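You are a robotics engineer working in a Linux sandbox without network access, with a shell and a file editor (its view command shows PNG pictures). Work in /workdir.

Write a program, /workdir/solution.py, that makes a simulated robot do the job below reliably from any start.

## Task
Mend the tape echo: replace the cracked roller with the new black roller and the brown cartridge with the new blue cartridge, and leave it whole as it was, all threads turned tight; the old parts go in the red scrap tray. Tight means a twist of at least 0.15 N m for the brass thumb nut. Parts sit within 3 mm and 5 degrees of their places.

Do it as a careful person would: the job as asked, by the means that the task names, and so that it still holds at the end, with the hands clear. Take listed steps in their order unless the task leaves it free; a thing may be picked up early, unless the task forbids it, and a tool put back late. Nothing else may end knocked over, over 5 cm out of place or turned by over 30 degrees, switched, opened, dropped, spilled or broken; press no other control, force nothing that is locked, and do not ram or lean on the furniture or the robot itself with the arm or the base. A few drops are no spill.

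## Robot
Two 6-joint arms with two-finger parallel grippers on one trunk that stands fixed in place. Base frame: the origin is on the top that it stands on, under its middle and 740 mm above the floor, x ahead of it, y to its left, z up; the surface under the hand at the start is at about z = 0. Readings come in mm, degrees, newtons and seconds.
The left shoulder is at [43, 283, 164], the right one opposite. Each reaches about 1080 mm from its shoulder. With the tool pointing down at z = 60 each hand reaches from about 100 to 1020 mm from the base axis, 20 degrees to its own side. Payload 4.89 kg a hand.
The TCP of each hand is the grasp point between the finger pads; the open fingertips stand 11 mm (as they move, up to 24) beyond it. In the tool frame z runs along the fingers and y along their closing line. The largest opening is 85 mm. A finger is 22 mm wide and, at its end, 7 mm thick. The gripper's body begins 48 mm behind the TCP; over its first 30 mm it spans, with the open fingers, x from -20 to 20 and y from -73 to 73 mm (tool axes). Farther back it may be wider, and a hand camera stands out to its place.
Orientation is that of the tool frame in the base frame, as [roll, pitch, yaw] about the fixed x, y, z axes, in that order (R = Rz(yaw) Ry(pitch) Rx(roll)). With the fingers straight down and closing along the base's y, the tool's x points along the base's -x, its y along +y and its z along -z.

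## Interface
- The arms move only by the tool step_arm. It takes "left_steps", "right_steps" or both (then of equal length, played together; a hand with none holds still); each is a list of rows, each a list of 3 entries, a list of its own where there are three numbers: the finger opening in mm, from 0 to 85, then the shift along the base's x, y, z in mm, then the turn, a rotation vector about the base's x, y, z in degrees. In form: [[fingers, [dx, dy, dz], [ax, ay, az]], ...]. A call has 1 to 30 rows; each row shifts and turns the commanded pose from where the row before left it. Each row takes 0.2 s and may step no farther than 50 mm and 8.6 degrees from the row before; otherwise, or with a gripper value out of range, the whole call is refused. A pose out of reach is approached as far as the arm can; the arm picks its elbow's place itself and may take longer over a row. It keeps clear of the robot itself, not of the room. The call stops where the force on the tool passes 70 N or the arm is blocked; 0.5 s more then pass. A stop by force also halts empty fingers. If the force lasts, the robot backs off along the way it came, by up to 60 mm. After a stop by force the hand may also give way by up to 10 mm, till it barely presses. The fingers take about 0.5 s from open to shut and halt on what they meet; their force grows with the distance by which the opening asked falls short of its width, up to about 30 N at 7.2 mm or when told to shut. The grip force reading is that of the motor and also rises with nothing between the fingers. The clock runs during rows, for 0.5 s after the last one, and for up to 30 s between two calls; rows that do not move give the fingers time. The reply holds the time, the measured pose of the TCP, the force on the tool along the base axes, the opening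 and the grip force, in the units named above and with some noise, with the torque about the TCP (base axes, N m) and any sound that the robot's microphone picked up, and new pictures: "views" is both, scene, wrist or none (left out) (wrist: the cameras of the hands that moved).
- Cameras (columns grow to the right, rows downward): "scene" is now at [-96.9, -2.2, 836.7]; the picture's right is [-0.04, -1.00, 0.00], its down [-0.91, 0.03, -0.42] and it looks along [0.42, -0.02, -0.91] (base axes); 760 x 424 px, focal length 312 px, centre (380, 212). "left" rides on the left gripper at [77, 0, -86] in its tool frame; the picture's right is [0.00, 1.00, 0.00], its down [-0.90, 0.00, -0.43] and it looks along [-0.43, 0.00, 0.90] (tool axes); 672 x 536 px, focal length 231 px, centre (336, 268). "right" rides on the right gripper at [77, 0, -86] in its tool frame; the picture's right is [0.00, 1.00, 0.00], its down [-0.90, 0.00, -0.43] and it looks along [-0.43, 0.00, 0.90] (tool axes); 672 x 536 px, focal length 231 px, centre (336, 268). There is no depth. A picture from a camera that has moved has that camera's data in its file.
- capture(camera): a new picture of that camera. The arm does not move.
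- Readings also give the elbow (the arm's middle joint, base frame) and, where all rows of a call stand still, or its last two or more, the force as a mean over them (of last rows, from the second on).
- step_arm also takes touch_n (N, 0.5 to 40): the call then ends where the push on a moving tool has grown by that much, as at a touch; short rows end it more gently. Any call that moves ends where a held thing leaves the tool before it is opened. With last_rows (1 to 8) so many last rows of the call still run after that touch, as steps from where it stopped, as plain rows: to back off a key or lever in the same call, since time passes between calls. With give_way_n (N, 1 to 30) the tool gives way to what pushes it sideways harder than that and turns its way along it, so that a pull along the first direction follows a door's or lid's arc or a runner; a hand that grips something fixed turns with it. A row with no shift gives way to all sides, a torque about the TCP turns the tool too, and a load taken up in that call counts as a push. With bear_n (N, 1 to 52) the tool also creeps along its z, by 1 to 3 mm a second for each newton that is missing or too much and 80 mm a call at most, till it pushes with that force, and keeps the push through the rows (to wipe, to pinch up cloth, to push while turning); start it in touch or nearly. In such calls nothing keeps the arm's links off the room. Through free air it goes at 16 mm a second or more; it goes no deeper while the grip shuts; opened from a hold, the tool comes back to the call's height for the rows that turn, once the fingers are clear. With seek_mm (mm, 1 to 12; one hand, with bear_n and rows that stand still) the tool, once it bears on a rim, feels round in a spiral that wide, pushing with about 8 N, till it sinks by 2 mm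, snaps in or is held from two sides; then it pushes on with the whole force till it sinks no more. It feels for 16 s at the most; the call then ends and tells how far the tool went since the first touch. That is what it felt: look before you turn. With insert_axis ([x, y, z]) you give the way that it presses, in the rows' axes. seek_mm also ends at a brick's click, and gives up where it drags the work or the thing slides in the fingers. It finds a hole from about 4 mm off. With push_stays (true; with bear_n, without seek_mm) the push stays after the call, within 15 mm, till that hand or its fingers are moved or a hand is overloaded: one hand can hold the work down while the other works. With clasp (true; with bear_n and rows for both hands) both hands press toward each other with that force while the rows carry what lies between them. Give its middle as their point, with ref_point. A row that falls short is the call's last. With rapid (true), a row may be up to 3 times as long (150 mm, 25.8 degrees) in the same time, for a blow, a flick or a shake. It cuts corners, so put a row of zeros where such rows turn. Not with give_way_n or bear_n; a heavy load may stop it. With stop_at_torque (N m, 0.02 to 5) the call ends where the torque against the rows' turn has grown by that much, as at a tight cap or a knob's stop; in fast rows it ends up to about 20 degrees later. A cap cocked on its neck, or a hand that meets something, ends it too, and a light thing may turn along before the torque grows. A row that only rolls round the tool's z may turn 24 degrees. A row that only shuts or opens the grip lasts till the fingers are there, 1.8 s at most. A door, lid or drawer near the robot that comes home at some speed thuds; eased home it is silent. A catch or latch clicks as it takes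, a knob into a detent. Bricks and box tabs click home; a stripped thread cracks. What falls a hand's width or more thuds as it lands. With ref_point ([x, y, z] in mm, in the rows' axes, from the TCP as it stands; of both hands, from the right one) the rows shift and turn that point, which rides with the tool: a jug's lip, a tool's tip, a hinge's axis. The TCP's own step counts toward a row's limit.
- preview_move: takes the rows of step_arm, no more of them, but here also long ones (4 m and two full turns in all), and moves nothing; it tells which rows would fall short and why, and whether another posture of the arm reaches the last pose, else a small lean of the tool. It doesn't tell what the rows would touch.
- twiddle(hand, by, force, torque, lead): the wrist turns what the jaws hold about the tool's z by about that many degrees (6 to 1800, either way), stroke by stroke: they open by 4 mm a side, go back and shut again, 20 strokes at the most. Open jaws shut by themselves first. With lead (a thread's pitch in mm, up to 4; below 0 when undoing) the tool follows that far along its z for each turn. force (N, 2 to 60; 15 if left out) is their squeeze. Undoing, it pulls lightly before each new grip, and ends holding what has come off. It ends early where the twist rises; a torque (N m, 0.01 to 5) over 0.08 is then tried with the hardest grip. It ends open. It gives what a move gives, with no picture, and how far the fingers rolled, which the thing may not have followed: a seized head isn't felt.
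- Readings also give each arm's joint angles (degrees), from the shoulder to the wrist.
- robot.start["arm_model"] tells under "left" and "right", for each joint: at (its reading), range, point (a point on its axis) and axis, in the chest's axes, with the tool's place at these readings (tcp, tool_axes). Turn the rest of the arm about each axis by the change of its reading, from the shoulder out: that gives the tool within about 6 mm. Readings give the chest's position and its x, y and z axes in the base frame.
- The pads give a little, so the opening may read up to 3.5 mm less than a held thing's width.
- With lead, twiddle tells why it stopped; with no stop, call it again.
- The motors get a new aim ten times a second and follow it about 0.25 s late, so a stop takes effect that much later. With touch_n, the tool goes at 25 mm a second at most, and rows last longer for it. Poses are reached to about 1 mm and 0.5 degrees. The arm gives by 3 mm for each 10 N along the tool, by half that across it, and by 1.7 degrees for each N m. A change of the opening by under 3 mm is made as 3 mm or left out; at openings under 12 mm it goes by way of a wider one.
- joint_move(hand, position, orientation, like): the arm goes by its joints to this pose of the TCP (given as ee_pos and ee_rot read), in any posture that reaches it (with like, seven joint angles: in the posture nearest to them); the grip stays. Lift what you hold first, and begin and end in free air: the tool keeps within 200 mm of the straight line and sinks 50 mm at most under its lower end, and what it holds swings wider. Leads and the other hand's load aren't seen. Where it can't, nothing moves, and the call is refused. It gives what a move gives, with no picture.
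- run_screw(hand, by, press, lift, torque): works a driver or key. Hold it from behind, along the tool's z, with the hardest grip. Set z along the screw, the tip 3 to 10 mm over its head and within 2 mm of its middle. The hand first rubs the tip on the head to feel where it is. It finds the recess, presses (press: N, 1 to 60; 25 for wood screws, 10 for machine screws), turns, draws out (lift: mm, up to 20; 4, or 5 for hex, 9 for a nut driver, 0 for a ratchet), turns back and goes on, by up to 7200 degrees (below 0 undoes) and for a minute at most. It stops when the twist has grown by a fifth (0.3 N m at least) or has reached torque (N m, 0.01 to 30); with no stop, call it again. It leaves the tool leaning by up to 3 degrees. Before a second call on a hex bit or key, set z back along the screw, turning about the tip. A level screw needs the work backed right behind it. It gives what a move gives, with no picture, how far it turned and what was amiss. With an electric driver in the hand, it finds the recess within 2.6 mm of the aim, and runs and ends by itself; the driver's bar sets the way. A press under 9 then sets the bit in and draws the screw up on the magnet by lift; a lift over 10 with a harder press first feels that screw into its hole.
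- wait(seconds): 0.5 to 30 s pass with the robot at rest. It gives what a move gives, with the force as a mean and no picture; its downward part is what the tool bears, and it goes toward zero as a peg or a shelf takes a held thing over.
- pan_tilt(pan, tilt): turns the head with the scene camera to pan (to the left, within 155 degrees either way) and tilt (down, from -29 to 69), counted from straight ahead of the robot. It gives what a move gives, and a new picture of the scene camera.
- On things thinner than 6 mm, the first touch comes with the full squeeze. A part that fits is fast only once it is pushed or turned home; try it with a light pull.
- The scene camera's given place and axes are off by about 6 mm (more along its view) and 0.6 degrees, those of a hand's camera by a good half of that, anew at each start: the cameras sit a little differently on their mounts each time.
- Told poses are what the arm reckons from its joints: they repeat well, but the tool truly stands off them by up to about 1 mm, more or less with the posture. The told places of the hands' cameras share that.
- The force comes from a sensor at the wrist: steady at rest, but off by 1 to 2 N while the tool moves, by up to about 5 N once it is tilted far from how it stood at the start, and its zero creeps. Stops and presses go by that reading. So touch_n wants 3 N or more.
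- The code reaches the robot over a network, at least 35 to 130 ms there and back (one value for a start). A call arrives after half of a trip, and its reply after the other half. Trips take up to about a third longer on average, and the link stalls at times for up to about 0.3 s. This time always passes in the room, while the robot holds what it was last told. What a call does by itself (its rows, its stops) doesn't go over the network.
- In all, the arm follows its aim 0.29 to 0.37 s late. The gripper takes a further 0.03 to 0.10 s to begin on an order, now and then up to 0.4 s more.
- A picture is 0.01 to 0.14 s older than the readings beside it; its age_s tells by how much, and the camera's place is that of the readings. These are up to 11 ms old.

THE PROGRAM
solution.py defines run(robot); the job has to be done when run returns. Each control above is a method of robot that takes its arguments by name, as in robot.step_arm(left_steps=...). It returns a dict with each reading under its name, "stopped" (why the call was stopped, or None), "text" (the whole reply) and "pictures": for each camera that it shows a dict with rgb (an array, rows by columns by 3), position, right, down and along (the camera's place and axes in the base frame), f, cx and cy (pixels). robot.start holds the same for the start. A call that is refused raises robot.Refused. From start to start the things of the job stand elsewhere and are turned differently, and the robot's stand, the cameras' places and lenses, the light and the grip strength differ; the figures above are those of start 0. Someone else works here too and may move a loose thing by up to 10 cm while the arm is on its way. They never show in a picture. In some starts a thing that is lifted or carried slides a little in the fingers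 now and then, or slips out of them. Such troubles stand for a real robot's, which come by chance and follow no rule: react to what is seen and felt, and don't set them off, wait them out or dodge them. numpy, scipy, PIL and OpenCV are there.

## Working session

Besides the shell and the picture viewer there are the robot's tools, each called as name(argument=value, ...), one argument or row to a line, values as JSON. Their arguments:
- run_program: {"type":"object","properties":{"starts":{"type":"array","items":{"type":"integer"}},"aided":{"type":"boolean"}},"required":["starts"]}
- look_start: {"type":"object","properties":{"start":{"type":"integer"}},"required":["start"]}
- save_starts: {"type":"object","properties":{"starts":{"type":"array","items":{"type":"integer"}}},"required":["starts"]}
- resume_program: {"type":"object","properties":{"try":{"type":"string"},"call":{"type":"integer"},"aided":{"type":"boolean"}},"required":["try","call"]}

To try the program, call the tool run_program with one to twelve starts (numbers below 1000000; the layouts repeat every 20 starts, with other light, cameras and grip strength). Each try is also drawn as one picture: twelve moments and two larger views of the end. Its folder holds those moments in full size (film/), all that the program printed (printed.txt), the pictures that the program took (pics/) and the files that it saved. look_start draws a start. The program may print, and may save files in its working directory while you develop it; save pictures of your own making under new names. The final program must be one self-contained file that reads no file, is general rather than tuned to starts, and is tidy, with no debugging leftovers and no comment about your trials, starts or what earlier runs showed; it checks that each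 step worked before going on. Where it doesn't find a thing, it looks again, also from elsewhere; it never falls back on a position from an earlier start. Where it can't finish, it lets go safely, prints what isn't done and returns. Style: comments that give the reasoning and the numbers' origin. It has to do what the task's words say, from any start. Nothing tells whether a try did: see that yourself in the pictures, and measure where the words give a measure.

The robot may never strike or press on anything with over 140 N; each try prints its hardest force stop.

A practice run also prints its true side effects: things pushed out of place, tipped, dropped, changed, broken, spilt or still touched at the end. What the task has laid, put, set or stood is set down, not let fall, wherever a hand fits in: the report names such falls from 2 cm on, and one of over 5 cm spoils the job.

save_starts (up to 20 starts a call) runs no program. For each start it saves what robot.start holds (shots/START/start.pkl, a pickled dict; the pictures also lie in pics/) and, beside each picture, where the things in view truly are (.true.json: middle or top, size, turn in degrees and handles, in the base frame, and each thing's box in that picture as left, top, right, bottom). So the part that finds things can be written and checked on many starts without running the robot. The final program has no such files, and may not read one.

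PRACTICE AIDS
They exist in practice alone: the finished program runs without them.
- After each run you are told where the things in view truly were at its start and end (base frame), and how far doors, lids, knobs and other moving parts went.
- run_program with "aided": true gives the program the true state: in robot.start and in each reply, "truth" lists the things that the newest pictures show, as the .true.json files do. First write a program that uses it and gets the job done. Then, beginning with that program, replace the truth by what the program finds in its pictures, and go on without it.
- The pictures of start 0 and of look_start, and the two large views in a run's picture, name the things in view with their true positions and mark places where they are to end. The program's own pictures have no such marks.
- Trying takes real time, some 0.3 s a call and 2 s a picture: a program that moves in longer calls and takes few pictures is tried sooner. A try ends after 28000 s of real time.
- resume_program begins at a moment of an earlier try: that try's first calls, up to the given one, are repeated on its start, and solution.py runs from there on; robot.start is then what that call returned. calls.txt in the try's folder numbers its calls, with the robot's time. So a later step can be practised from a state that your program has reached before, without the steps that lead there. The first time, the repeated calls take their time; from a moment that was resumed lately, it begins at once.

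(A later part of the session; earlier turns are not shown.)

```bash
cd /workdir; cat src/n_hand.py
```

```text
# ---------------------------------------------------------------------------------------------
# The working hand: getting about, finding a part, taking it and setting it down
# ---------------------------------------------------------------------------------------------

class Hand:
    HOVER = 40  # mm back along the tool from where it grips
    OVER = 30  # mm above where it sets a part down
    # Places from which the hand's camera sees all that the arm can reach: from high up, and nearer.
    HIGH = (430, 400, 500, 0), (430, 120, 500, 0), (350, -100, 490, -50)
    LOW = (400, 560, 300, 30), (450, 330, 300, 0), (280, 200, 300, 0), (420, 0, 300, 0), (220, -120, 300, -90), (
        380, -260, 300, -45)

    def __init__(self, robot):
        self.arm, self.idle, self.bench = Arm(robot, 'left'), Arm(robot, 'right'), Bench()
        self.held = None  # the part between the fingers
        self.hold = np.eye(4)  # its pose in the tool frame
        self.apparent_hold = None  # the same as one picture gave it, with that picture's bias
        self.misses = []  # tool poses at which a grasp has failed in this step

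    # ----- getting about

    def bulk(self, opening=None):
        """Points all over the hand and what it holds, in the tool frame."""
        points = hull_points(hand_shape(self.arm.read('width') if opening is None else opening), 11)
        return np.vstack([points, carry(self.hold, self.held.kind.points)]) if self.held else points

    def ceiling(self):
        """A map of the height that is safe to pass at.

        A load goes low, so that it would not fall far; the empty hand keeps well clear. Both pass
        over what someone may have moved by up to 100 mm: a part (21 mm high), or the parked cover.
        """
        heights, cover = cv2.dilate(self.bench.heights(self.held), disc(18)), self.bench.cover
        if cover is not self.held and cover.pose is not None and cover.pose[2, 3] < DECK:
            heights = np.maximum(heights, cv2.dilate(height_map([(cover.pose, COVER.shape)]), disc(100)) - 5)
        return np.maximum(heights, 20) + (12 if self.held else 22)

    @staticmethod
    def rise_needed(tool, bulk, ceiling):
        points = carry(tool, bulk)
        return (ceiling[cell_of(points)] - points[:, 2]).max()

    def cleared(self, tool):
        return raised(tool, max(0, self.rise_needed(tool, self.bulk(85), self.ceiling())))

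    def route(self, goal, opening=None):
        """Poses that take the tool up, over all that is in the way, and down to the goal."""
        start, ceiling = self.arm.aim, self.ceiling() + (0 if self.held else 8)
        bulk = np.vstack([self.bulk(), self.bulk(opening)])
        berth = 340 if self.held is self.bench.cover else 260
        poses = np.array([start] + self.arm.line(start, goal, 10, 4, berth))
        if self.held:
            poses[:, 2, 3] = min(start[2, 3], goal[2, 3])
        lowest = poses[:, 2, 3] + [max(0, self.rise_needed(pose, bulk, ceiling)) for pose in poses]
        lowest[0] = max(lowest[0], start[2, 3])
        # Ramps in place of steps, as the arm lags and would cut corners.
        steps = [untwist(inv(a) @ b)[3:] for a, b in zip(poses, poses[1:])]
        along = np.r_[0, np.cumsum(norm(np.diff(poses[:, :2, 3], axis=0), axis=1) + norm(steps, axis=1))]
        poses[:, 2, 3] = (lowest - 1.5 * abs(along - along[:, None])).max(1)
        pace = 28 if self.held else 45
        path = self.arm.line(start, poses[0], pace) + [poses[0]] if poses[0, 2, 3] > start[2, 3] + 1 else [poses[0]]
        for pose, following in zip(poses[1:], poses[2:]):
            step = untwist(inv(path[-1]) @ following)
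            if norm(step[:3]) > pace or norm(step[3:]) > 8.3:
                path.append(pose)
        path += [poses[-1]] * 2
        if abs(poses[-1, 2, 3] - goal[2, 3]) > 0.1:
            path += self.arm.line(poses[-1], goal, pace) + [goal]
        return path

    def travel(self, goal, opening=None):
        """Go to the goal. The fingers change their opening only once they have risen clear."""
        self.check_grip()
        path = self.route(goal, opening)
        if not self.arm.can_follow(path):
            raise OutOfReach('the arm cannot get there')
        rising = sum(norm(pose[:2, 3] - path[0][:2, 3]) < 0.5 for pose in path[:len(path) // 2])
        later = self.arm.grip if opening is None else opening
        self.arm.follow(path, [self.arm.grip] * rising + [later] * (len(path) - rising))
        self.check_grip()

    def can_get_to(self, tool, by_way_of, opening=None):
        path = self.route(by_way_of, opening)
        return self.arm.can_follow(path) and self.arm.can_follow(path + [tool])

    def has_room(self, tool, openings, part, margin):
        """Whether the hand and the arm fit in at this pose, with the part itself left out.

        Above the fingers the hand's shape is known less well, so there the margin is 7 mm wider.
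        A margin below 0 lets the fingers brush things, cloth included.
        """
        local = hand_points(*np.round(openings))
        points, solids = carry(tool, local), self.bench.solids(part)
        tips, body = local[:, 2] > 5, local[:, 2] < -30
        if points[:, 2].min() < min(abs(margin), 0.8):
            return False
        if (self.bench.clutter[cell_of(points)] > points[:, 2] + (25 if margin > 0 else 70)).any():
            return False
        for group, least in ((tips, margin), (body, margin + 7), (~tips & ~body, margin)):
            if clearance(points[group], solids) < least:
                return False
        joints = self.arm.posture(tool)
        if joints is None:
            return False
        links, heights = self.arm.link_points(joints), cv2.dilate(self.bench.heights(part), disc(Arm.LINK_RADIUS))
        return (links[:, 2] - heights[cell_of(links)]).min() > Arm.LINK_RADIUS

    def feel(self, goal, force=5., expected=0., pace=4.):
        """Go straight to the goal, or as far as a touch. Returns the distance that was left.

        The force reading is noisy in motion, so a touch that comes earlier than expected mm from
        the goal counts only if it comes again at the same place.
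        """
        way, left = unit(goal[:3, 3] - self.arm.aim[:3, 3]), np.inf
        for _ in range(4):
            stopped = self.arm.run(self.arm.line(self.arm.aim, goal, pace), touch_n=force)
            if stopped and 'force on the tool changed' not in stopped:
                raise Setback(stopped)
            before, left = left, (goal[:3, 3] - self.arm.pose[:3, 3]) @ way
            if not stopped or left < expected or before - left < 0.7:
                break
        return left

    # ----- finding a part

    def look(self):
        if self.held:
            self.held.pose = self.arm.pose @ self.hold
        return self.arm.look()

    def look_from(self, tool):
        """A picture from this pose, as a list that is empty if the arm cannot get there."""
        if self.arm.posture(tool) is None:
            return []
        try:
            self.travel(tool, None if self.held else 85)
        except OutOfReach:
            return []
        return [self.look()]

    def close_views(self, point, spread, height, count, part=None, shunned=()):
        """Pictures of what lies within spread of a point, from near by and from different sides.

        If there is a choice, the camera keeps away from the shunned places.
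        """
        ceiling, bulk, options = self.ceiling(), self.bulk(None if self.held else 85), []
        ring = point + circle(ORIGIN, spread, ANY, 8)[:, :3]
        now = lean_and_yaw(self.arm.aim)[1]
        for yaw, ahead, aside in itertools.product(range(-180, 180, 30), (0, 70), (0, -60, 60)):
            tool = standing(point, yaw) @ shift(ahead, aside, height + ahead / 2) @ DOWN
            tool = raised(tool, max(0, self.rise_needed(tool, bulk, ceiling)))
            eye = carry(tool, CAMERA)
            unseen = hidden(ring, eye, self.bench.solids(part) + [(tool, hand_shape(85))]).mean()
            cost = norm(eye - point) + 300 * unseen + 0.15 * abs(wrap(yaw - now)) + 0.2 * abs(yaw) + 0.3 * abs(aside)
            options.append((cost + 80 * any(norm(eye - place) < 70 for place in shunned), eye, tool))
        views = []
        for _, eye, tool in sorted(options, key=lambda option: option[0]):
            if len(views) < count and all(norm(eye - view.eye) > 70 for view in views):
                views += self.look_from(tool)
        return views

    def inspect(self, part, guess):
        """Look closely for a part round the guess. Returns whether its pose is now known.

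        A find that is doubtful, or far from the middle of the pictures, has to stand a second look.
        Glare moves with the camera, so the poorer picture is then taken from elsewhere.
        """
        kind, shunned = part.kind, []
        for again in range(3):
            height = (90 if kind is COVER else 65) + 12 * (again % 2)
            views = self.close_views(guess[:3, 3], kind.width / 2, height, 2, part, shunned)
            if len(views) < 2:
                return False
            likeness, pose = self.bench.identify(views, part, guess)
            note('inspect', part.name, likeness, pose)
            if likeness < FAINT:
                return False
            off = norm(pose[:3, 3] - guess[:3, 3])
            if (likeness > CERTAIN and off < 30) or (likeness > LIKELY and again and off < 3):
                part.seen_at(pose)
                if pose[2, 3] > DECK:
                    self.check_echo(views, part)
                return True
            if off < 30:
                shunned.append(min(views, key=lambda view: support([view], kind.edges, pose)).eye)
            guess = pose
        return False

    def check_echo(self, views, measured):
        """The echo may slide a little when it is worked on; seated parts go with it, save one just measured."""
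        bench = self.bench
        slack = [3, 3, 0.01, 0.01, 0.01, 1]
        echo, found = fit(views, deck_edges, bench.echo, slack, (8, 6, 4, 3, 2, 1.5), bench.loose())
        note('echo', 'echo', found, echo, untwist(inv(bench.echo) @ echo))
        if found > 0.5:
            for part in bench.parts:
                if part is not measured and part.pose is not None and bench.offset(part)[0] < 4:
                    part.pose = echo @ inv(bench.echo) @ part.pose
            bench.echo = echo

    def overview(self, places):
        """Pictures from these places (x, y, z, yaw), each raised as far as is needed."""
        tools = [self.cleared(standing(place[:3], place[3]) @ DOWN) for place in places]
        return [view for tool in tools for view in self.look_from(tool)]

    def search(self, part, views, near):
        return any(self.inspect(part, shift(*point)) for point in self.bench.suspects(views, part, near[:3, 3])[:7])

    def locate(self, part):
        """Find a part: where it was last, else wherever its paint shows from higher up."""
        last = part.pose
        if last is not None and self.inspect(part, last):
            return
        for places in (self.HIGH, self.LOW):
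            if self.search(part, self.overview(places), self.bench.echo if last is None else last):
                return
        raise Lost(f'the {part.name} is not to be seen')

    def look_at_ends(self, part):
        """Tell which way round a cap or a nut lies on its side; from above, its bore does not show."""
        along = heading(part.pose @ turn(Y, -90))
        views = self.overview([(*raised(part.pose, 45)[:3, 3], wrap(along + way)) for way in (0, 180)])
        if self.bench.is_reversed(views, part, part.pose):
            part.pose = part.pose @ turn(X, 180)
        note('ends', part.name, len(views), part.pose, part.pose[:3, 2])

    def confirm(self, part):
        """Refine a part's place from one more picture. Returns False if it should show there and does not.

        Only the outline counts, since glare or the arm's shadow can wipe out the paint.
        """
        view, solids = self.look(), self.bench.solids(part)
        if view.sees(carry(part.pose, part.kind.points), solids).mean() < 0.5:
            return True
        pose, found = fit([view], part.kind.edges, part.pose, [2, 2, 0.05, 0.1, 0.1, 2], (3, 2, 1.5), solids)
        note('confirm', part.name, found, pose)
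        if found > 0.5:
            part.pose = pose
        return found > 0.4

    # ----- taking a part

    def times_missed(self, tool):
        """How many grasps much like this one have failed; the jaws are the same either way round."""
        return sum(norm((miss - tool)[:3, 3]) < 12 and angle(miss[:3, 2], tool[:3, 2]) < 12
                   and abs(wrap(angle(miss[:3, 1], tool[:3, 1]), 180)) < 25 for miss in self.misses)

    def grip_at(self, part, grip, width, margin=0.8):
        """This grip with its width and the opening on the way there, if the hand can get to it; else None."""
        tool = part.pose @ grip
        hover = tool @ shift(z=-self.HOVER)
        for opening in () if self.times_missed(tool) > 1 else (width + 14, width + 9):
            if self.has_room(tool, (width, opening), part, margin):
                fits = self.has_room(hover, (opening,), part, margin + 2) and self.can_get_to(tool, hover, opening)
                return (grip, width, opening) if fits else None
        return None

    def working_grip(self, part):
        """A grip from straight above on a part that stands upright, or None.

        The cover is taken as it was let go, so that it goes back the same way round. The fingertips
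        may stop up to 2 mm higher on a small part and 4 mm on a box, to clear the cartridge's brackets.
        """
        if tilt(part.pose) > 5:
            return None
        kind, yaw = part.kind, heading(part.pose)
        wanted = heading(self.bench.echo) - yaw if kind.is_round else 0 if kind is COVER or abs(yaw) < 90 else 180
        spins = sorted(range(-180, 180, 15 if kind.is_round else 180), key=abs)
        for spin, shallower in itertools.product(spins, range(3 if kind.is_round else 5)):
            found = self.grip_at(part, kind.grip(wanted + spin, depth=kind.depth - shallower), kind.width)
            if found:
                return found
        return None

    @staticmethod
    def righting_grips(part):
        """Grips, with their widths, that bring a part nearer to upright when it is set down; the best first.

        The hand may lean by 50 degrees to take and by 30 to set down, so a part on its side needs
        one such move and one that lies upside down needs two. Where room is short, the pads take
        it off their middle or less deep, but always past its own middle, or it would squirt out.
        """
        kind, options = part.kind, []
        spins = range(0, 360, 15 if kind.is_round or kind is COVER else 90)
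        for spin, pitch in itertools.product(spins, range(-180, 180, 10)):
            tool = part.pose @ kind.grip(spin, pitch)
            lean, askew = angle(tool[:3, 2], -Z), abs(90 - angle(tool[:3, 1], Z))
            if lean < 52:
                cost = lean + askew + abs(pitch) + 3 * max(0, abs(pitch) - 30) + 0.05 * abs(lean_and_yaw(tool)[1])
                options.append((cost, spin, pitch))
        ways = [(cost + 10 * (kind.depth - depth) + 100 * abs(side) / kind.width, spin, pitch, depth, side)
                for cost, spin, pitch in sorted(options)[:240]
                for depth in np.linspace(kind.depth, 1.5, 3) for side in kind.sides]
        return [(kind.grip(*way), kind.span(way[0])) for _, *way in sorted(ways)]

    def freeing_grips(self, part):
        """Pinches from all sides, the narrowest first, to get a part away from what it has rolled against.

        Their directions count from the echo's, since beside its walls the hand fits only when square to them.
        """
        ways = []
        for yaw, lean in itertools.product(range(-180, 180, 15), range(-45, 46, 15)):
            frame = inv(part.pose) @ standing(part.pose[:3, 3], heading(self.bench.echo) + yaw) @ turn(Y, lean)
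            across = carry(inv(frame), part.kind.points)[:, 1]
            width = np.ptp(across)
            for depth, side in itertools.product((4, 2), part.kind.sides if width < 70 else ()):
                grip = frame @ shift(side, across.min() + width / 2, fingertip(width) - depth) @ DOWN
                ways.append((width + abs(side) - depth + 0.1 * abs(lean) + 0.01 * abs(yaw), grip, width))
        return [way[1:] for way in sorted(ways, key=lambda way: way[0])]

    def moving_grip(self, part):
        """A grip by which a part that lies badly can be moved, or None."""
        for margin, grips in itertools.product((0.8, -1.5), (self.righting_grips(part), self.freeing_grips(part))):
            for grip, width in grips:
                found = self.grip_at(part, grip, width, margin)
                if found:
                    return found
        return None

    def grasp(self, part, grip, width, opening):
        """Close the fingers on a part, looking at it twice more on the way.

        If it is missing from the picture, but the next search finds it at the same place, the search is right.
        """
        self.misses.append(part.pose @ grip)
        self.travel(part.pose @ grip @ shift(z=-self.HOVER), opening)
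        if not self.confirm(part) and self.times_missed(self.misses[-1]) < 2:
            raise Setback(f'the {part.name} has moved')
        self.arm.go(part.pose @ grip @ shift(z=-self.HOVER + 8))
        short = self.feel(part.pose @ grip, 6, 2)
        if short > 3.5:
            raise Setback(f'the fingers met something above the {part.name}')
        if short > 0.9:
            self.arm.go(self.arm.pose @ shift(z=-1.5))
        self.confirm(part)
        self.close_on(part, width)
        self.misses.pop()

    def pinch(self, part, width):
        if not -4.5 < self.arm.fingers(0) - width < 3.5:
            self.arm.fingers(min(85, width + 14))
            raise Setback(f'the fingers missed the {part.name}')

    def close_on(self, part, width):
        """Take hold. The pads centre the part and square it up; its frame is spun to face the hand."""
        self.pinch(part, width)
        hold = inv(self.arm.pose) @ part.pose
        spin = heading(inv(hold) @ inv(DOWN)) if tilt(part.pose) < 60 else 0
        hold = hold @ turn(Z, spin if part.kind.is_round else 180 * round(spin / 180))
        hold[1, 3] = 0
        self.held, self.hold = part, hold
        self.apparent_hold = self.see_hold(self.look(), hold)

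    def is_holding(self):
        return self.held is not None and self.arm.grip == 0 and self.arm.read('width') > 5

    def check_grip(self):
        """The robot does not report every loss of a part, but the fingers then shut on nothing."""
        if self.held and not self.is_holding():
            raise Setback(f'the {self.held.name} has slipped out')

    def draw(self, distance, force=25.):
        """Lift the held part slowly along its own axis, off whatever it sits on or in."""
        axis = (self.arm.aim @ self.hold)[:3, 2] if tilt(self.arm.aim @ self.hold) < 5 else Z
        if self.feel(shift(*distance * axis) @ self.arm.aim, force) > 4:
            raise Setback(f'the {self.held.name} is stuck')

    def see_hold(self, view, hold):
        """How the held part looks to sit, or None.

        It can slide along the pads and swivel between them, though the cap's blunt outline does not
        show a swivel. The cover can also spin on its round knob.
        """
        kind, tool, results = self.held.kind, self.arm.pose, []
        swivel = 0.5 if kind is CAP else 8
        slack = [1.5, 0.5, 3, 0.5, swivel, 3 if kind is COVER else 0.3]
        moves = [np.eye(4), shift(z=3), shift(z=7), turn(Y, -1.5 * swivel), turn(Y, 1.5 * swivel)]
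        for move in moves + [turn(Z, spin) for spin in (-3, 3, -6, 6, -10, 10) if kind is COVER]:
            guess = tool @ shift(*hold[:3, 3]) @ move @ shift(*-hold[:3, 3]) @ hold
            results.append(fit([view], kind.edges, guess, slack, (4, 3, 2, 2, 1.5, 1.5), self.bench.solids(self.held)))
        pose, found = max(results, key=lambda result: result[1] + 0.05 * (result is results[0]))
        note('hold', self.held.name, found, pose, untwist(inv(tool @ self.hold) @ pose))
        return inv(tool) @ pose if found > 0.4 else None

    def check_hold(self, view):
        """Correct the hold if it has clearly changed since the grasp.

        One picture is good to about 1 mm across its line of sight, and tells little along it.
        """
        before = self.hold if self.apparent_hold is None else self.apparent_hold
        now = self.see_hold(view, before)
        if now is not None:
            slide = norm(np.cross((now - before)[:3, 3], unit(CAMERA)))
            swivel = np.radians(norm(untwist(inv(before) @ now)[3:])) * self.held.kind.shape[:, 1, 0].max()
            if max(slide, swivel) > 1.1:
                self.hold, self.apparent_hold = now @ inv(before) @ self.hold, now

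    # ----- setting a part down

    def landing(self, empty, level, margin):
        """The tool's pose that sets the held part down near by, on empty cells with a margin round it."""
        part, here = self.held, self.arm.pose @ self.hold
        room = cv2.distanceTransform(empty.astype(np.uint8), cv2.DIST_L2, 5) * CELL
        lean = -untwist(tipped((DOWN @ self.hold)[:3, 2]))[4]  # toward upright, with the fingers kept level
        attitude = turn(Y, np.clip(lean, -30, 30)) @ DOWN
        attitude = shift(*-(attitude @ self.hold)[:3, 3] * (1, 1, 0)) @ attitude
        attitude = raised(attitude, level - carry(attitude, self.bulk())[:, 2].min())
        footprint = np.unique(np.round(carry(attitude @ self.hold, part.kind.points) * (1, 1, 0) / CELL), axis=0) * CELL
        width, now = round(float(self.arm.read('width'))), lean_and_yaw(self.arm.aim)[1]
        places = CELLS[::2, ::2][room[::2, ::2] > margin + part.kind.width / 2]
        options = []
        for yaw in range(-180, 180, 15):
            free = room[cell_of(places[:, None] + carry(turn(Z, yaw), footprint))].min(1)
            cost = norm((places - here[:3, 3])[:, :2], axis=1) + 0.4 * abs(wrap(yaw - now)) + 0.4 * abs(yaw)
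            cost -= 3 * np.minimum(free, 2 * margin)
            options += [(c, yaw, tuple(place)) for c, place in zip(cost[free > margin], places[free > margin])]
        for _, yaw, place in sorted(options)[:3000:3]:
            tool = standing(place, yaw) @ attitude
            if (clearance(carry(tool, hand_points(width, width + 14)), self.bench.loose(part)) > 4
                    and self.has_room(raised(tool, 5), (width + 16,), part, 3)
                    and self.can_get_to(tool, raised(tool, self.OVER))):
                return tool
        return None

    def lower(self, tool):
        """Lower the held part till it is felt to stand. Returns by how much that came too early."""
        self.travel(raised(tool, self.OVER))
        self.arm.go(raised(tool, 16))
        return self.feel(raised(tool, -6), 4, 9) - 6

    def let_go(self):
        part = self.held
        part.pose = self.arm.pose @ self.hold
        self.held = None
        self.arm.fingers(min(85, round(float(self.arm.read('width'))) + 12))
        self.arm.go(self.arm.aim @ shift(z=-self.HOVER), pace=15)

    def parking_place(self, shunned):
        """The tool's pose that sets the held part on the bare table, with room for the fingers round it.

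        It goes neither close to an arm's base, nor so far out that the arm could not rise over it.
        If there is space, it also keeps the hand's half width from the echo's sides.
        """
        bench, radius = self.bench, self.arm.radius(CELLS)
        heights = bench.heights(self.held)
        empty = bench.bare & (heights == 0) & (CELLS[..., 0] > 130) & ~shunned
        empty &= (radius > 225) & (radius < 790) & (norm(CELLS - self.arm.base * (1, -1, 1), axis=2) > 225)
        for margin, berth in ((14, 0), (6, 0)) if self.held.kind is COVER else ((28, 40), (28, 0), (16, 0)):
            tool = self.landing(empty & (cv2.dilate(heights, disc(berth)) < DECK - 5), 0, margin)
            if tool is not None:
                return tool
        raise Setback(f'there is no room for the {self.held.name}')

    def park(self):
        """Set the held part down on the table.

        An early touch means that something unseen lies there; if it comes elsewhere too, the part
        has only slid down in the fingers.
        """
        shunned = np.zeros(CELLS.shape[:2], bool)
        for allowed in (4.5, 12, 12):
            tool = self.parking_place(shunned)
            if self.lower(tool) < allowed:
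                return self.let_go()
            shunned |= norm((CELLS - (tool @ self.hold)[:3, 3])[..., :2], axis=2) < 40
            self.draw(10)
        raise Setback(f'something is in the way of the {self.held.name}')

    def take(self, part):
        """Get a part that has just been located into the working grip; if it lies badly, move it first."""
        for _ in range(5):
            grip = self.working_grip(part)
            if grip:
                return self.grasp(part, *grip)
            if part.kind in (CAP, NUT) and 60 < tilt(part.pose) < 120:
                self.look_at_ends(part)
            grip = self.moving_grip(part)
            if not grip:
                self.misses.clear()
                raise Setback(f'the fingers cannot get at the {part.name}')
            self.grasp(part, *grip)
            self.draw(15)
            self.park()
            self.locate(part)
        raise Setback(f'the {part.name} does not stay upright')
```

```bash
cd /workdir; cat src/m_arm.py; cat src/z_dev.py; cat drop.py
```

```text
# ---------------------------------------------------------------------------------------------
# An arm: where it can go, and moving it
# ---------------------------------------------------------------------------------------------

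class Setback(Exception):
    """A step did not work out; it may be tried again."""


class OutOfReach(Setback):
    """The arm would not get there, and has not moved."""


class Lost(Setback):
    """A part was looked for everywhere and not found."""


def lean_and_yaw(tool):
    """Split a tool's orientation into its lean from straight down (rotation vector) and its yaw."""
    lean = tipped(-tool[:3, 2])
    return untwist(lean)[3:], heading(inv(lean) @ tool @ inv(DOWN))


class Arm:
    LINK_RADIUS = 58  # of the wrist's housings and the forearm
    WRIST_ROLL = 165  # of the 175 degrees that the last joint has either way

    def __init__(self, robot, side):
        self.robot, self.side, self.reply = robot, side, robot.start
        model, chest = robot.start['arm_model'][side], shift(*robot.start['chest position'])
        chest[:3, :3] = np.array(robot.start['chest axes']).T
        self.driven = [i for i, axis in enumerate(model['axis']) if norm(axis) > 0.5]
        self.axes = unit(np.array(model['axis'])[self.driven] @ chest[:3, :3].T)
        self.pivots = carry(chest, model['point'])[self.driven]
        self.rest, self.limits = np.array(model['at'])[self.driven], np.array(model['range'])[self.driven]
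        self.rest_tool = shift(*model['tcp'])
        self.rest_tool[:3, :3] = Rotation.from_matrix(np.array(model['tool_axes']).T).as_matrix()
        self.rest_tool = chest @ self.rest_tool
        self.base = self.pivots[0] * (1, 1, 0)
        self.aim, self.grip = self.pose, 85.
        self.mount = np.eye(4)  # how the camera truly sits, against its told place
        self.heard = ''  # all sounds so far

    def read(self, name):
        return np.array(self.reply[f'{self.side}_{name}'], float)

    @property
    def pose(self):
        pose = shift(*self.read('ee_pos'))
        pose[:3, :3] = Rotation.from_euler('xyz', self.read('ee_rot'), degrees=True).as_matrix()
        return pose

    @property
    def joints(self):
        return self.read('joint angles')[self.driven]

    def radius(self, point):
        return norm((point - self.base)[..., :2], axis=-1)

    def forward(self, joints):
        """The tool's pose and the joints' pivots and axes at these angles."""
        turns = Rotation.from_rotvec(self.axes * (joints - self.rest)[:, None], degrees=True).as_matrix()
        chain, pivots, axes = np.eye(4), [], []
        for rotation, pivot, axis in zip(turns, self.pivots, self.axes):
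            pivots.append(carry(chain, pivot))
            axes.append(chain[:3, :3] @ axis)
            link = shift(*(pivot - rotation @ pivot))
            link[:3, :3] = rotation
            chain = chain @ link
        return chain @ self.rest_tool, np.array(pivots), np.array(axes)

    def solve(self, tool):
        """Joint angles for a tool pose, in the posture that the arm started in, or None."""
        joints = self.rest.copy()
        here, there = (pose[:3, 3] - self.base for pose in (self.rest_tool, tool))
        swing = np.degrees(np.arctan2(np.cross(here, there)[2], here[:2] @ there[:2]))
        joints[0] += swing * self.axes[0, 2]
        joints[5] += wrap(lean_and_yaw(tool)[1] - lean_and_yaw(self.forward(joints)[0])[1]) * self.axes[5, 2]
        for _ in range(25):
            pose, pivots, axes = self.forward(joints)
            error = np.r_[tool[:3, 3] - pose[:3, 3], untwist(tool @ inv(pose))[3:]]
            if norm(error) < 0.3:
                joints[5] = wrap(joints[5])
                inside = ((joints > self.limits[:, 0] + 5) & (joints < self.limits[:, 1] - 5)).all()
                straight_wrist = abs(np.sin(np.radians(joints[4]))) < 0.3
                return joints if inside and not straight_wrist and abs(joints[5]) < self.WRIST_ROLL else None
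            slope = np.c_[np.radians(np.cross(axes, pose[:3, 3] - pivots)), axes].T
            step = np.linalg.solve(slope.T @ slope + 1e-3 * np.eye(6), slope.T @ error)
            joints += step / max(1, abs(step).max() / 25)
        return None

    def posture(self, tool):
        """As solve, but None also where the hand or the wrist would come too near the arm's own base."""
        if self.radius(tool[:3, 3]) < 170 or self.radius(carry(tool, -220 * Z)) < 250:
            return None
        return self.solve(tool)

    def link_points(self, joints):
        """Points along the middle of the forearm and the wrist."""
        tool, pivots, _ = self.forward(joints)
        wrist = pivots[5] - 100 * tool[:3, 2]
        chain = [pivots[2], pivots[3], pivots[4], wrist, pivots[5] - 30 * tool[:3, 2]]
        return np.vstack([np.linspace(a, b, int(norm(b - a) / 30) + 2) for a, b in zip(chain, chain[1:])])

    def line(self, start, end, pace, turn_pace=8., berth=260.):
        """Poses from start to end, pace mm apart at most.

        The yaw goes the way round that keeps the last joint inside its range, and the path bends
        round the arm's own base at the distance berth.
        """
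        (lean_a, yaw_a), (lean_b, yaw_b) = lean_and_yaw(start), lean_and_yaw(end)
        yaw = wrap(yaw_b - yaw_a)
        if abs(yaw) > 1 or norm(end[:3, 3] - start[:3, 3]) > 60:
            first, last = self.joints if start is self.aim else self.solve(start), self.solve(end)
            if first is not None and last is not None:
                needed = (last[5] - first[5]) * self.axes[5, 2] + (last[0] - first[0]) * self.axes[0, 2]
                yaw += 360 * round((needed - yaw) / 360)
        count = int(max(1, np.ceil(norm(end[:3, 3] - start[:3, 3]) / pace),
                        np.ceil((abs(yaw) + norm(lean_b - lean_a)) / turn_pace)))
        nearest = min(berth, self.radius(start[:3, 3]), self.radius(end[:3, 3]))
        poses = []
        for t in np.arange(1, count + 1) / count:
            point = start[:3, 3] + t * (end[:3, 3] - start[:3, 3])
            point[:2] += (point - self.base)[:2] * max(0, nearest / self.radius(point) - 1)
            poses.append(shift(*point) @ turn(lean_a + t * (lean_b - lean_a), 1) @ turn(Z, yaw_a + t * yaw) @ DOWN)
        return poses

    def rows(self, poses, grips=None):
        """Rows through these poses, and the aim after them.

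        The robot keeps one decimal of each step, so every step is rounded here and the next one
        makes up for it.
        """
        aim, rows = self.aim.copy(), []
        for pose, grip in zip(poses, grips or itertools.repeat(self.grip)):
            step = np.round(pose[:3, 3] - aim[:3, 3], 1)
            spin = np.round(untwist(pose @ inv(aim))[3:], 1)
            aim[:3, 3] += step
            aim[:3, :3] = turn(spin, 1)[:3, :3] @ aim[:3, :3]
            rows.append([float(grip), step.tolist(), spin.tolist()])
        return rows, aim

    def can_follow(self, poses):
        """Ask the robot whether the arm gets through these poses without meeting itself."""
        poses = poses[::-1][::len(poses) // 30 + 1][::-1]
        try:
            text = self.robot.preview_move(**{f'{self.side}_steps': self.rows(poses)[0]})['text']
        except self.robot.Refused:
            return False
        return 'fall short' not in text

    def run(self, poses, grips=None, **options):
        """Follow the poses, one a row. Returns why the robot stopped, or None."""
        for i in range(0, len(poses), 30):
            rows, aim = self.rows(poses[i:i + 30], grips and grips[i:i + 30])
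            try:
                self.reply = self.robot.step_arm(**{f'{self.side}_steps': rows}, **options)
            except self.robot.Refused as refusal:
                raise Setback(str(refusal)) from refusal
            self.aim, self.grip = aim, rows[-1][0]
            self.heard += ''.join(line for line in self.reply['text'].splitlines() if line.startswith('heard'))
            short = 'out of reach' in self.reply['text']
            if self.reply['stopped'] or short or 'bear_n' in options:
                self.aim = self.pose
            if self.reply['stopped'] or short:
                return self.reply['stopped'] or 'out of reach'
        return None

    def follow(self, poses, grips=None):
        """Follow poses through free air; any stop is a setback."""
        stopped = self.run(poses, grips)
        if stopped:
            raise Setback(stopped)
        # In free air the tool rests within 1 mm and 0.5 degrees of its aim; beyond that my reckoning is off.
        off = untwist(inv(self.aim) @ self.pose)
        if (norm(off[:3]) > 1.2 or norm(off[3:5]) > 0.5) and norm(self.read('contact_force')) < 3:
            self.aim = self.pose

    def go(self, goal, pace=40.):
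        self.follow(self.line(self.aim, goal, pace) + [goal])

    def swing_to(self, bearing, radius):
        """Swing the whole arm round its base, at its height, to this bearing and radius."""
        start, out = self.aim, (self.aim[:3, 3] - self.base) * (1, 1, 0)
        swing, stretch = bearing - np.degrees(np.arctan2(out[1], out[0])), (radius - norm(out)) * unit(out)
        self.follow([standing(self.base, share * swing) @ shift(*(share * stretch - self.base)) @ start
                     for share in np.arange(1, 46) / 45])

    def fingers(self, opening):
        self.run([self.aim] * 3, [opening] * 3)
        return float(self.read('width'))

    def twiddle(self, **options):
        self.reply = self.robot.twiddle(hand=self.side, **options)
        self.aim, self.grip = self.pose, min(85., round(float(self.read('width'))))
        return self.reply['text']

    def look(self):
        picture = self.robot.capture(camera=self.side)['pictures'][self.side]
        return View(picture, self.mount, [(self.pose, hand_shape(self.read('width')))])


# ======== development only ========
import pickle, time, traceback, builtins
np.set_printoptions(precision=2, suppress=True, linewidth=200)
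_S = dict(log=None, robot=None)
def _say(*a): builtins.print(*a, file=_S['log'], flush=True)
def print(*a):
    _say('PRINT', *a)
    if not _S.get('quiet'): builtins.print(*a)
def note(tag, name, score=None, pose=None, *more):
    r = _S['robot']; s = ''
    if pose is not None:
        s = '%s tilt %.1f yaw %.1f' % (pose[:3, 3].round(1), tilt(pose), heading(pose))
        key = {'echo': 'green tape', 'red cap': 'roller cap', 'new roller': 'black roller'}.get(name, name.split()[-1] if 'nut' in name else name)
        ts = [t for t in (r.truth or []) if key in t['name'] and 'centre' in t]
        if ts:
            off = {'nut': -1.6, 'cover': -20.4, 'green tape': 65, 'roller cap': .5}.get(key, 0)
            c = carry(pose, off * Z); t = min(ts, key=lambda t: norm(t['centre'] - c))
            s += ' | err %s t%s y%s' % ((c - t['centre']).round(1), t['tilt'], t['yaw'])
    m = _S['mender']; b = m.bench
    if r.f: pickle.dump(('note', dict(tag=tag, name=name, score=score, pose=pose, n=r.n), dict(echo=b.echo, tray=b.tray, board=b.board, leaflet=b.leaflet, wood=b.wood, poses=[p.pose for p in b.parts],
        mount=m.arm.mount, held=m.held and m.held.name, hold=m.hold, maps=(b.bare, b.clutter) if tag == 'done' else None)), r.f); r.f.flush()
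    _say('  *', r.n, tag, name, '' if score is None else '%.2f' % score, s, *[np.round(m, 2) for m in more])
class _Rec:
    def __init__(s, robot):
        s.r = robot; s.start = robot.start; s.Refused = robot.Refused; s.n = 0; s.truth = robot.start.get('truth'); s.f = open('rec.pkl', 'wb')
        s.keep('start', {}, robot.start)
    def keep(s, name, k, r):
        if s.f:
            r = dict(r); r['pictures'] = {c: {a: b for a, b in p.items() if a != 'rgb'} for c, p in (r.get('pictures') or {}).items()}
            pickle.dump((name, k, r), s.f); s.f.flush()
    def __getattr__(s, name):
        def call(**k):
            s.n += 1
            try: r = getattr(s.r, name)(**k)
            except s.Refused as e:
                _say(s.n, name, 'REFUSED', e); s.keep(name, k, {'refused': str(e)}); raise
            s.keep(name, k, r)
            if name == 'capture': s.truth = r.get('truth')
            elif name == 'preview_move':
                if 'fall short' in r['text']: _say(s.n, 'preview', r['text'][:200].replace('\n', ' '))
            else:
                h = 'right' if 'right_steps' in k or k.get('hand') == 'right' else 'left'
                ex = [x[:110] for x in r['text'].split('\n') if not x.startswith(('left_', 'right_', 'time_s', 'chest', 'head pan', 'left joints', 'right joints', 'stopped in', 'left elbow', 'right elbow'))]
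                _say(s.n, 't%.0f' % r['time_s'], name[:4], len(k.get(h + '_steps', ())), *['%s=%s' % (a, b) for a, b in k.items() if 'steps' not in a], r[h + '_ee_pos'], r[h + '_ee_rot'], 'F', r[h + '_contact_force'], 'w', r[h + '_width'], (r['stopped'] or '')[:90], *ex)
            return r
        return call
_init = Mender.__init__
def _init2(s, robot): _init(s, robot); _S['mender'] = s
Mender.__init__ = _init2
_run = run
def run(robot):
    _S['log'] = _S['log'] or open('log.txt', 'w'); _S['robot'] = _Rec(robot); t = time.process_time()
    try: _run(_S['robot'])
    except Exception: print(traceback.format_exc()[-900:])
    _say('cpu', time.process_time() - t)


# ======== development only: open the fingers in mid carry, to practise recovery ========
_travel = Hand.travel
def _travel2(s, goal, opening=None):
    if 'rng' not in _S:
        _S['rng'] = np.random.default_rng(int(abs(s.arm.robot.start['left_ee_pos'][0] * 10 + s.arm.robot.start['right_ee_pos'][1] * 1000))); _S['drops'] = 0
        _S['quiet'] = True
    rng = _S['rng']
    if s.held and _S['drops'] < 6:
        path = s.route(goal, opening)
        if len(path) > 9 and rng.random() < 0.33 and s.arm.can_follow(path):
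            k = int(rng.integers(1, len(path) - 2)); _S['drops'] += 1
            w = min(85, float(s.arm.read('width')) + 14)
            note('DROP', s.held.name, 0, path[k] @ s.hold)
            s.arm.run(path[:k + 2], [0.] * k + [w] * 2); s.arm.fingers(w)
            s.arm.grip = 1.
            raise Setback('DROP')
    return _travel(s, goal, opening)
Hand.travel = _travel2
_run2 = run
def run(robot):
    _run2(robot)
    L = open('log.txt').read().splitlines()
    builtins.print(_S['drops'], 'drops;', [l[6:150] for l in L if l.startswith('PRINT') and 'again' not in l], sum('Trying' in l for l in L), 'retries')
```

```bash
cd /workdir; cat src/p_job.py
```

```text
# ---------------------------------------------------------------------------------------------
# The job
# ---------------------------------------------------------------------------------------------

class Mender(Hand):
    PITCH = 0.8  # of the studs' thread, mm
    STROKE = 320  # degrees that the wrist rolls between two grips on a nut
    TIGHT = 0.22  # N m that must be felt: the 0.15 asked for, and the noise of the wrist's sensor
    SNUG = 0.35  # N m to aim at, since a thread comes undone with less twist than went into it

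    # ----- getting ready

    def stow(self):
        """One arm does the job. The other points back and outward, where its shoulder is least in the way."""
        for limb in (self.idle, self.arm):
            limb.go(raised(limb.aim, 470 - limb.aim[2, 3]))
        self.idle.swing_to(-145, 520)

    def survey(self):
        """Find the echo, the tray, the board, the new parts and the free table."""
        arm, bench = self.arm, self.bench
        views = self.overview(self.HIGH)
        if not views:
            raise Setback('the hand gets no view of the table')
        bench.read_wood(views)
        bench.find_leaflet(views)
        if not bench.find_echo(views) and not bench.find_echo(self.overview(self.LOW)):
            raise Lost('the tape echo is not to be seen')
        for part in (bench.cover, *bench.nuts):
            part.pose = bench.seat(part)
        bench.map_table(views)
        self.calibrate()
        for view in views:
            view.pose = view.told @ arm.mount
        bench.find_leaflet(views)
        bench.find_tray(views)
        bench.find_board(views)
        for part in (bench.cartridges[1], bench.rollers[1]):
            self.search(part, views, bench.board if bench.board is not None else bench.echo)
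        bench.map_table(views)

    def calibrate(self):
        """Measure the camera's seat on the hand, and the echo's pose, from pictures all round it."""
        bench, views = self.bench, []
        for x, y, z, yaw, pitch in ((10, -30, 215, -90, 0), (50, 0, 240, 0, 0), (-10, 0, 205, 0, -20),
                                    (70, 0, 205, 0, 20), (20, 0, 185, 0, 0), (10, 30, 215, 90, 0)):
            tool = bench.echo @ standing((x, y, z), yaw) @ turn(Y, pitch) @ DOWN
            views += self.look_from(self.cleared(tool))
        found, echo, mount = bench.fit_echo_and_mount(views)
        note('calibrate', 'echo', found, echo, untwist(mount))
        if found < 0.65:
            raise Setback('the tape echo does not match its pictures')
        bench.echo, self.arm.mount = echo, mount
        for part in (bench.cover, *bench.nuts, bench.cap, bench.rollers[0], bench.cartridges[0]):
            part.pose = bench.seat(part)

    def attempt(self, step):
        """Do a step, and begin it afresh after a setback."""
        self.misses.clear()
        for _ in range(10):
            try:
                return step()
            except Lost:
                raise
            except Setback as setback:
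                print(f'Trying again: {setback}.')
            with contextlib.suppress(Setback):
                self.recover()
        raise Setback('too many setbacks')

    def recover(self):
        """Get back to an empty hand in free air. A part that cannot be parked is set down where it is."""
        if self.is_holding():
            with contextlib.suppress(Setback):
                self.draw(10)
                return self.park()
        if self.is_holding():
            with contextlib.suppress(Setback):
                self.feel(raised(self.arm.aim, -self.arm.aim[2, 3]), 4)
        if self.held:
            part, self.held = self.held, None
            part.pose, part.fell = self.arm.pose @ self.hold, True
            ground = height_map(self.bench.supports(part))[cell_of(part.pose[:3, 3])]
            part.pose[2, 3] = min(part.pose[2, 3], ground + part.kind.foot)
            self.arm.fingers(min(85, round(float(self.arm.read('width'))) + 12))
        back = self.arm.line(self.arm.aim, self.arm.aim @ shift(z=-30), 10)
        if self.arm.can_follow(back):
            self.arm.run(back)

    # ----- the nuts

    def grip_for_strokes(self, nut, way):
        """Grip a nut on its stud with the wrist at the start of a stroke; way is 1 to undo, -1 to do up."""
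        nut.pose = standing(nut.pose[:3, 3], heading(self.bench.echo))
        joints = self.arm.solve(nut.pose @ NUT.grip())
        if joints is None:
            raise OutOfReach(f'the arm cannot get at the {nut.name}')
        roll = joints[5] * self.arm.axes[5, 2]
        self.grasp(nut, NUT.grip(-way * self.STROKE / 2 - roll), NUT.width, 38)

    def roll(self, degrees, pace, lead=0., **options):
        """Roll the wrist by pace degrees a row, rising by lead mm a turn. Returns why it stopped, or None."""
        turns = np.linspace(0, degrees, int(np.ceil(abs(degrees) / pace)) + 1)[1:]
        return self.arm.run([raised(self.arm.aim, lead * by / 360) @ turn(Z, -by) for by in turns], **options)

    def stroke(self, way, torque):
        """Turn the nut through one stroke, following the thread. Returns whether it resisted, and the mean load."""
        load = self.arm.read('contact_force')
        stopped = self.roll(way * self.STROKE, 23, self.PITCH, stop_at_torque=torque)
        return bool(stopped), (load + self.arm.read('contact_force')) / 2

    def swing_back(self, nut, way, side_load):
        """Open, roll back to the start of a stroke, and grip again.

        The hand also gives way to the side load of the last stroke (the arm yields 0.15 mm a
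        newton), so that it comes to turn about the stud's true axis and does not shove the echo.
        """
        start = shift(*np.clip(0.1 * side_load[:2], -0.6, 0.6)) @ self.arm.aim
        nut.pose = start @ self.hold
        back = way * self.STROKE / 2 + self.arm.joints[5] * self.arm.axes[5, 2]
        turns = np.linspace(0, back, int(np.ceil(abs(back) / 23)) + 1)
        self.arm.follow([start] + [start @ turn(Z, by) for by in turns], [36] * (len(turns) + 1))
        self.pinch(nut, NUT.width)

    def loosen(self, nut):
        """Break a nut's hold slowly, since in a fast stroke the pads can ride over its knurls.

        They come every 45 degrees, so a nut that follows for 60 with hardly any twist is loose.
        """
        for _ in range(20):
            self.roll(60, 2)
            self.swing_back(nut, 1, ORIGIN)
            tight = self.roll(60, 5, stop_at_torque=0.1)
            self.swing_back(nut, 1, ORIGIN)
            if not tight:
                return
        self.let_go()
        raise Setback('the nut does not come loose')

    def pulls_free(self):
        """Whether the gripped nut follows a light pull; on its thread it holds back by 3 N a mm."""
        arm, gripped = self.arm, self.arm.aim
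        at_rest = arm.read('contact_force')[2]
        for up in (2.5, 5):
            arm.follow([raised(gripped, up)] * 3)
            if at_rest - arm.read('contact_force')[2] > 2.5:
                arm.follow([gripped] * 2)
                return False
        return True

    def unscrew(self, nut):
        """Turn a nut till it is free, and lift it off its stud. The thread is 5 mm long."""
        undone = self.bench.offset(nut)[1]
        self.grip_for_strokes(nut, 1)
        self.loosen(nut)
        for _ in range(12):
            resisted, load = self.stroke(1, 0.2)
            if resisted:
                break
            undone += self.PITCH * self.STROKE / 360
            if undone > 3.3 and self.pulls_free():
                return self.draw(16, 12)
            self.swing_back(nut, 1, load)
        self.let_go()
        raise Setback('the nut does not come free')

    def on_stud(self, nut):
        aside, up, askew = self.bench.offset(nut)
        return aside < 3.5 and up < 12 and askew < 15

    def set_aside(self, part):
        self.park()
        self.locate(part)
        if part.pose[2, 3] > DECK:
            raise Setback(f'the {part.name} is still on the echo')

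    def remove_nut(self, nut):
        self.locate(nut)
        if self.on_stud(nut):
            self.unscrew(nut)
        elif self.on_table(nut):
            return
        else:
            self.take(nut)
            self.draw(20)
        self.set_aside(nut)

    def tighten(self, degrees, torque):
        return 'rose to the torque asked' in self.arm.twiddle(by=degrees, force=30, torque=torque, lead=self.PITCH)

    def fit_nut(self, nut):
        """Start a nut on its stud, run it down and tighten it."""
        self.locate(nut)
        if not self.on_stud(nut):
            self.take(nut)
            self.draw(15)
            self.insert(nut, 14, 5.5, 6)
            self.let_go()
            self.locate(nut)
            if not self.on_stud(nut):
                raise Setback('the nut is not on its stud')
        self.grip_for_strokes(nut, -1)
        for _ in range(12):
            resisted, load = self.stroke(-1, 0.1)
            if resisted:
                break
            self.swing_back(nut, -1, load)
        nut.pose, self.held = self.arm.aim @ self.hold, None
        self.arm.fingers(36)
        self.arm.go(self.bench.seat(nut) @ NUT.grip())
        if not any(self.tighten(200, self.TIGHT) for _ in range(3)):
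            raise Setback('the nut does not get tight')
        self.tighten(40, self.SNUG)  # weak fingers slip before that, which does no harm
        self.arm.fingers(38)
        self.verify_seated(nut, 1.5)

    # ----- the other parts

    def on_table(self, part):
        """Whether a part lies on the table, clear of the echo; a large one, which could hide them, of all things."""
        points = carry(part.pose, part.kind.points)
        others = [(self.bench.echo, ECHO)] if part.kind.is_round else self.bench.supports(part)
        return points[:, 2].min() < 12 and clearance(points, others) > 3

    def lift_out(self, part):
        """Take a part, and draw it clear of any post, stud or bracket."""
        part.fell = False
        self.take(part)
        on_echo = part.pose[2, 3] > DECK
        self.draw(52 if on_echo and part.kind is COVER else 24 if on_echo else 15, 40 if part.kind is CAP else 20)

    def remove(self, part):
        self.locate(part)
        if not self.on_table(part):
            self.lift_out(part)
            self.set_aside(part)

    def look_at_tray(self):
        bench = self.bench
        if bench.tray is None or not bench.find_tray(self.close_views(bench.tray[:3, 3], 70, 140, 1)):
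            if not any(bench.find_tray(self.overview(places)) for places in (self.HIGH, self.LOW)):
                raise Lost('the scrap tray is not to be seen')

    def must_leave_room(self, part):
        """The roller keeps to one end of the tray as long as the cartridge is still to come."""
        return part.kind.is_round and not self.bench.in_tray(self.bench.cartridges[0])

    def is_scrapped(self, part):
        """Whether a part lies where it should in the tray, going by fresh pictures of both."""
        self.locate(part)
        if part.pose[2, 3] > DECK:
            return False
        self.look_at_tray()
        in_the_way = self.must_leave_room(part) and abs((inv(self.bench.tray) @ part.pose)[1, 3]) < 28
        return self.bench.in_tray(part) and not in_the_way

    def place_in_tray(self):
        """The tool's pose that lays the held part on the tray's floor."""
        bench = self.bench
        local = carry(inv(bench.tray), CELLS)
        empty = (abs(local[..., :2]) < (56, 71)).all(2) & (bench.heights(self.held) < TRAY_FLOOR + 1)
        if self.must_leave_room(self.held):
            empty &= local[..., 1] * np.sign(carry(inv(bench.tray), bench.echo[:3, 3])[1]) > 18
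        for margin in (6, 3):
            tool = self.landing(empty, TRAY_FLOOR, margin)
            if tool is not None:
                return tool
        raise Setback('there is no room in the tray')

    def scrap(self, part):
        bench = self.bench
        if bench.tray is None:
            self.look_at_tray()
        if not self.is_scrapped(part) or part.fell:
            self.lift_out(part)
            tool = self.place_in_tray()
            self.travel(raised(tool, self.OVER))
            view = self.look()
            tray, found = fit([view], tray_edges, bench.tray, FLAT, (8, 6, 4, 3, 2), bench.loose())
            note('tray', 'red scrap tray', found, tray, untwist(inv(bench.tray) @ tray))
            if found < 0.3 or norm((tray - bench.tray)[:2, 3]) > 6:
                self.look_at_tray()
                tool = self.place_in_tray()
            if self.lower(tool) > 12:
                raise Setback(f'something is in the way of the {part.name}')
            self.let_go()
            if not self.is_scrapped(part):
                raise Setback(f'the {part.name} is not in the tray')

    def scrap_cartridge(self, cartridge):
        """Look first how the roller lies by now, since the cartridge needs most of the tray."""
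        if cartridge.fell:  # it may have landed on the roller
            self.remove(cartridge)
        self.scrap(self.bench.rollers[0])
        self.scrap(cartridge)

    def insert(self, part, entry, rest, force):
        """Lower the held part to its seat; it can meet a rim from entry mm above, and ends at rest mm."""
        arm, bench = self.arm, self.bench
        self.travel(raised(bench.seat(part) @ inv(self.hold), entry + 12))
        view = self.look()
        self.check_hold(view)
        self.check_echo([view], part)
        goal = bench.seat(part) @ inv(self.hold)
        if angle(goal[:3, 2], -Z) > 16 or abs(self.hold[0, 3]) > 9:
            raise Setback('it has shifted too far in the fingers')
        arm.go(raised(goal, entry + 5))
        short = self.feel(raised(goal, rest - 3), 4, 5)
        note('insert', part.name, short - 3, arm.pose @ self.hold)
        if short > 3 + 2.5:
            stopped = arm.run([arm.aim] * 3, bear_n=force, seek_mm=4, insert_axis=[0, 0, -1])
            short = (arm.pose[2, 3] - goal[2, 3]) - rest + 3
            note('seek', part.name, short - 3, arm.pose @ self.hold)
            if short > 3 + 3 or 'left the tool' in (stopped or ''):
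                raise Setback('it does not go in')

    def is_seated(self, part, height):
        aside, up, askew = self.bench.offset(part)
        return aside < 2.2 and -4 < up < height and askew < 3.5

    def verify_seated(self, part, height):
        self.locate(part)
        note('seated', part.name, 0, part.pose, self.bench.offset(part))
        if not self.is_seated(part, height):
            raise Setback('it does not sit in its place')

    def install(self, part):
        self.locate(part)
        if not self.is_seated(part, 2) or part.fell:
            self.lift_out(part)
            self.insert(part, 17 if part.kind is COVER else 22 if part.kind.is_round else 8, 0, 6)
            self.let_go()
            self.verify_seated(part, 2)

    def fit_cap(self, cap):
        """Start the cap on the post, then press it home with the shut fingertips.

        It stands only 1 mm higher before it snaps in, so the sound has to tell.
        """
        self.locate(cap)
        self.lift_out(cap)
        self.arm.heard = ''
        self.insert(cap, 8, 1.5, 8)
        self.let_go()
        top = self.bench.seat(cap) @ shift(z=CAP.shape[0, 1, 2] + fingertip(0)) @ DOWN
        self.travel(raised(top, 15), 0)
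        self.feel(raised(top, -18), 40, np.inf)
        note('press', cap.name, 0, self.arm.pose)
        self.arm.go(raised(top, 25), pace=10)
        if 'snap' not in self.arm.heard and 'click' not in self.arm.heard:
            raise Setback('the cap did not click')
        self.verify_seated(cap, 2)

    # ----- all of it

    def steps(self):
        """Each step first looks whether it is done already, so doing one again is a check on it."""
        bench = self.bench
        (old_roller, new_roller), (old_cartridge, new_cartridge) = bench.rollers, bench.cartridges
        plan = [*(('take off', self.remove_nut, nut) for nut in bench.nuts),
                ('take off', self.remove, bench.cover), ('pull off', self.remove, bench.cap),
                ('scrap', self.scrap, old_roller), ('fit', self.install, new_roller),
                ('click on', self.fit_cap, bench.cap),
                ('scrap', self.scrap_cartridge, old_cartridge), ('fit', self.install, new_cartridge),
                ('put on', self.install, bench.cover), *(('tighten', self.fit_nut, nut) for nut in bench.nuts),
                ('check on', self.scrap, old_roller), ('check on', self.scrap, old_cartridge)]
        return [('stow the idle arm', self.stow), ('find the things', self.survey)] + [
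            (f'{verb} the {part.name}', functools.partial(step, part)) for verb, step, part in plan]

    def withdraw(self):
        """Leave the hand empty, and high above the work."""
        with contextlib.suppress(Setback):
            self.recover()
        with contextlib.suppress(Setback):
            self.travel(self.cleared(standing(self.HIGH[1][:3]) @ DOWN), 85)


def run(robot):
    mender = Mender(robot)
    to_do = mender.steps()
    try:
        while to_do:
            mender.attempt(to_do[0][1])
            note('done', to_do[0][0])
            to_do.pop(0)
        print('The tape echo is mended, and the old parts are in the tray.')
    except Exception as trouble:  # whatever it is, the hand has to let go safely
        note('trace', traceback.format_exc())
        print(f'Stopped: {trouble}. Not done: ' + '; '.join(name for name, _ in to_do) + '.')
    mender.withdraw()
```

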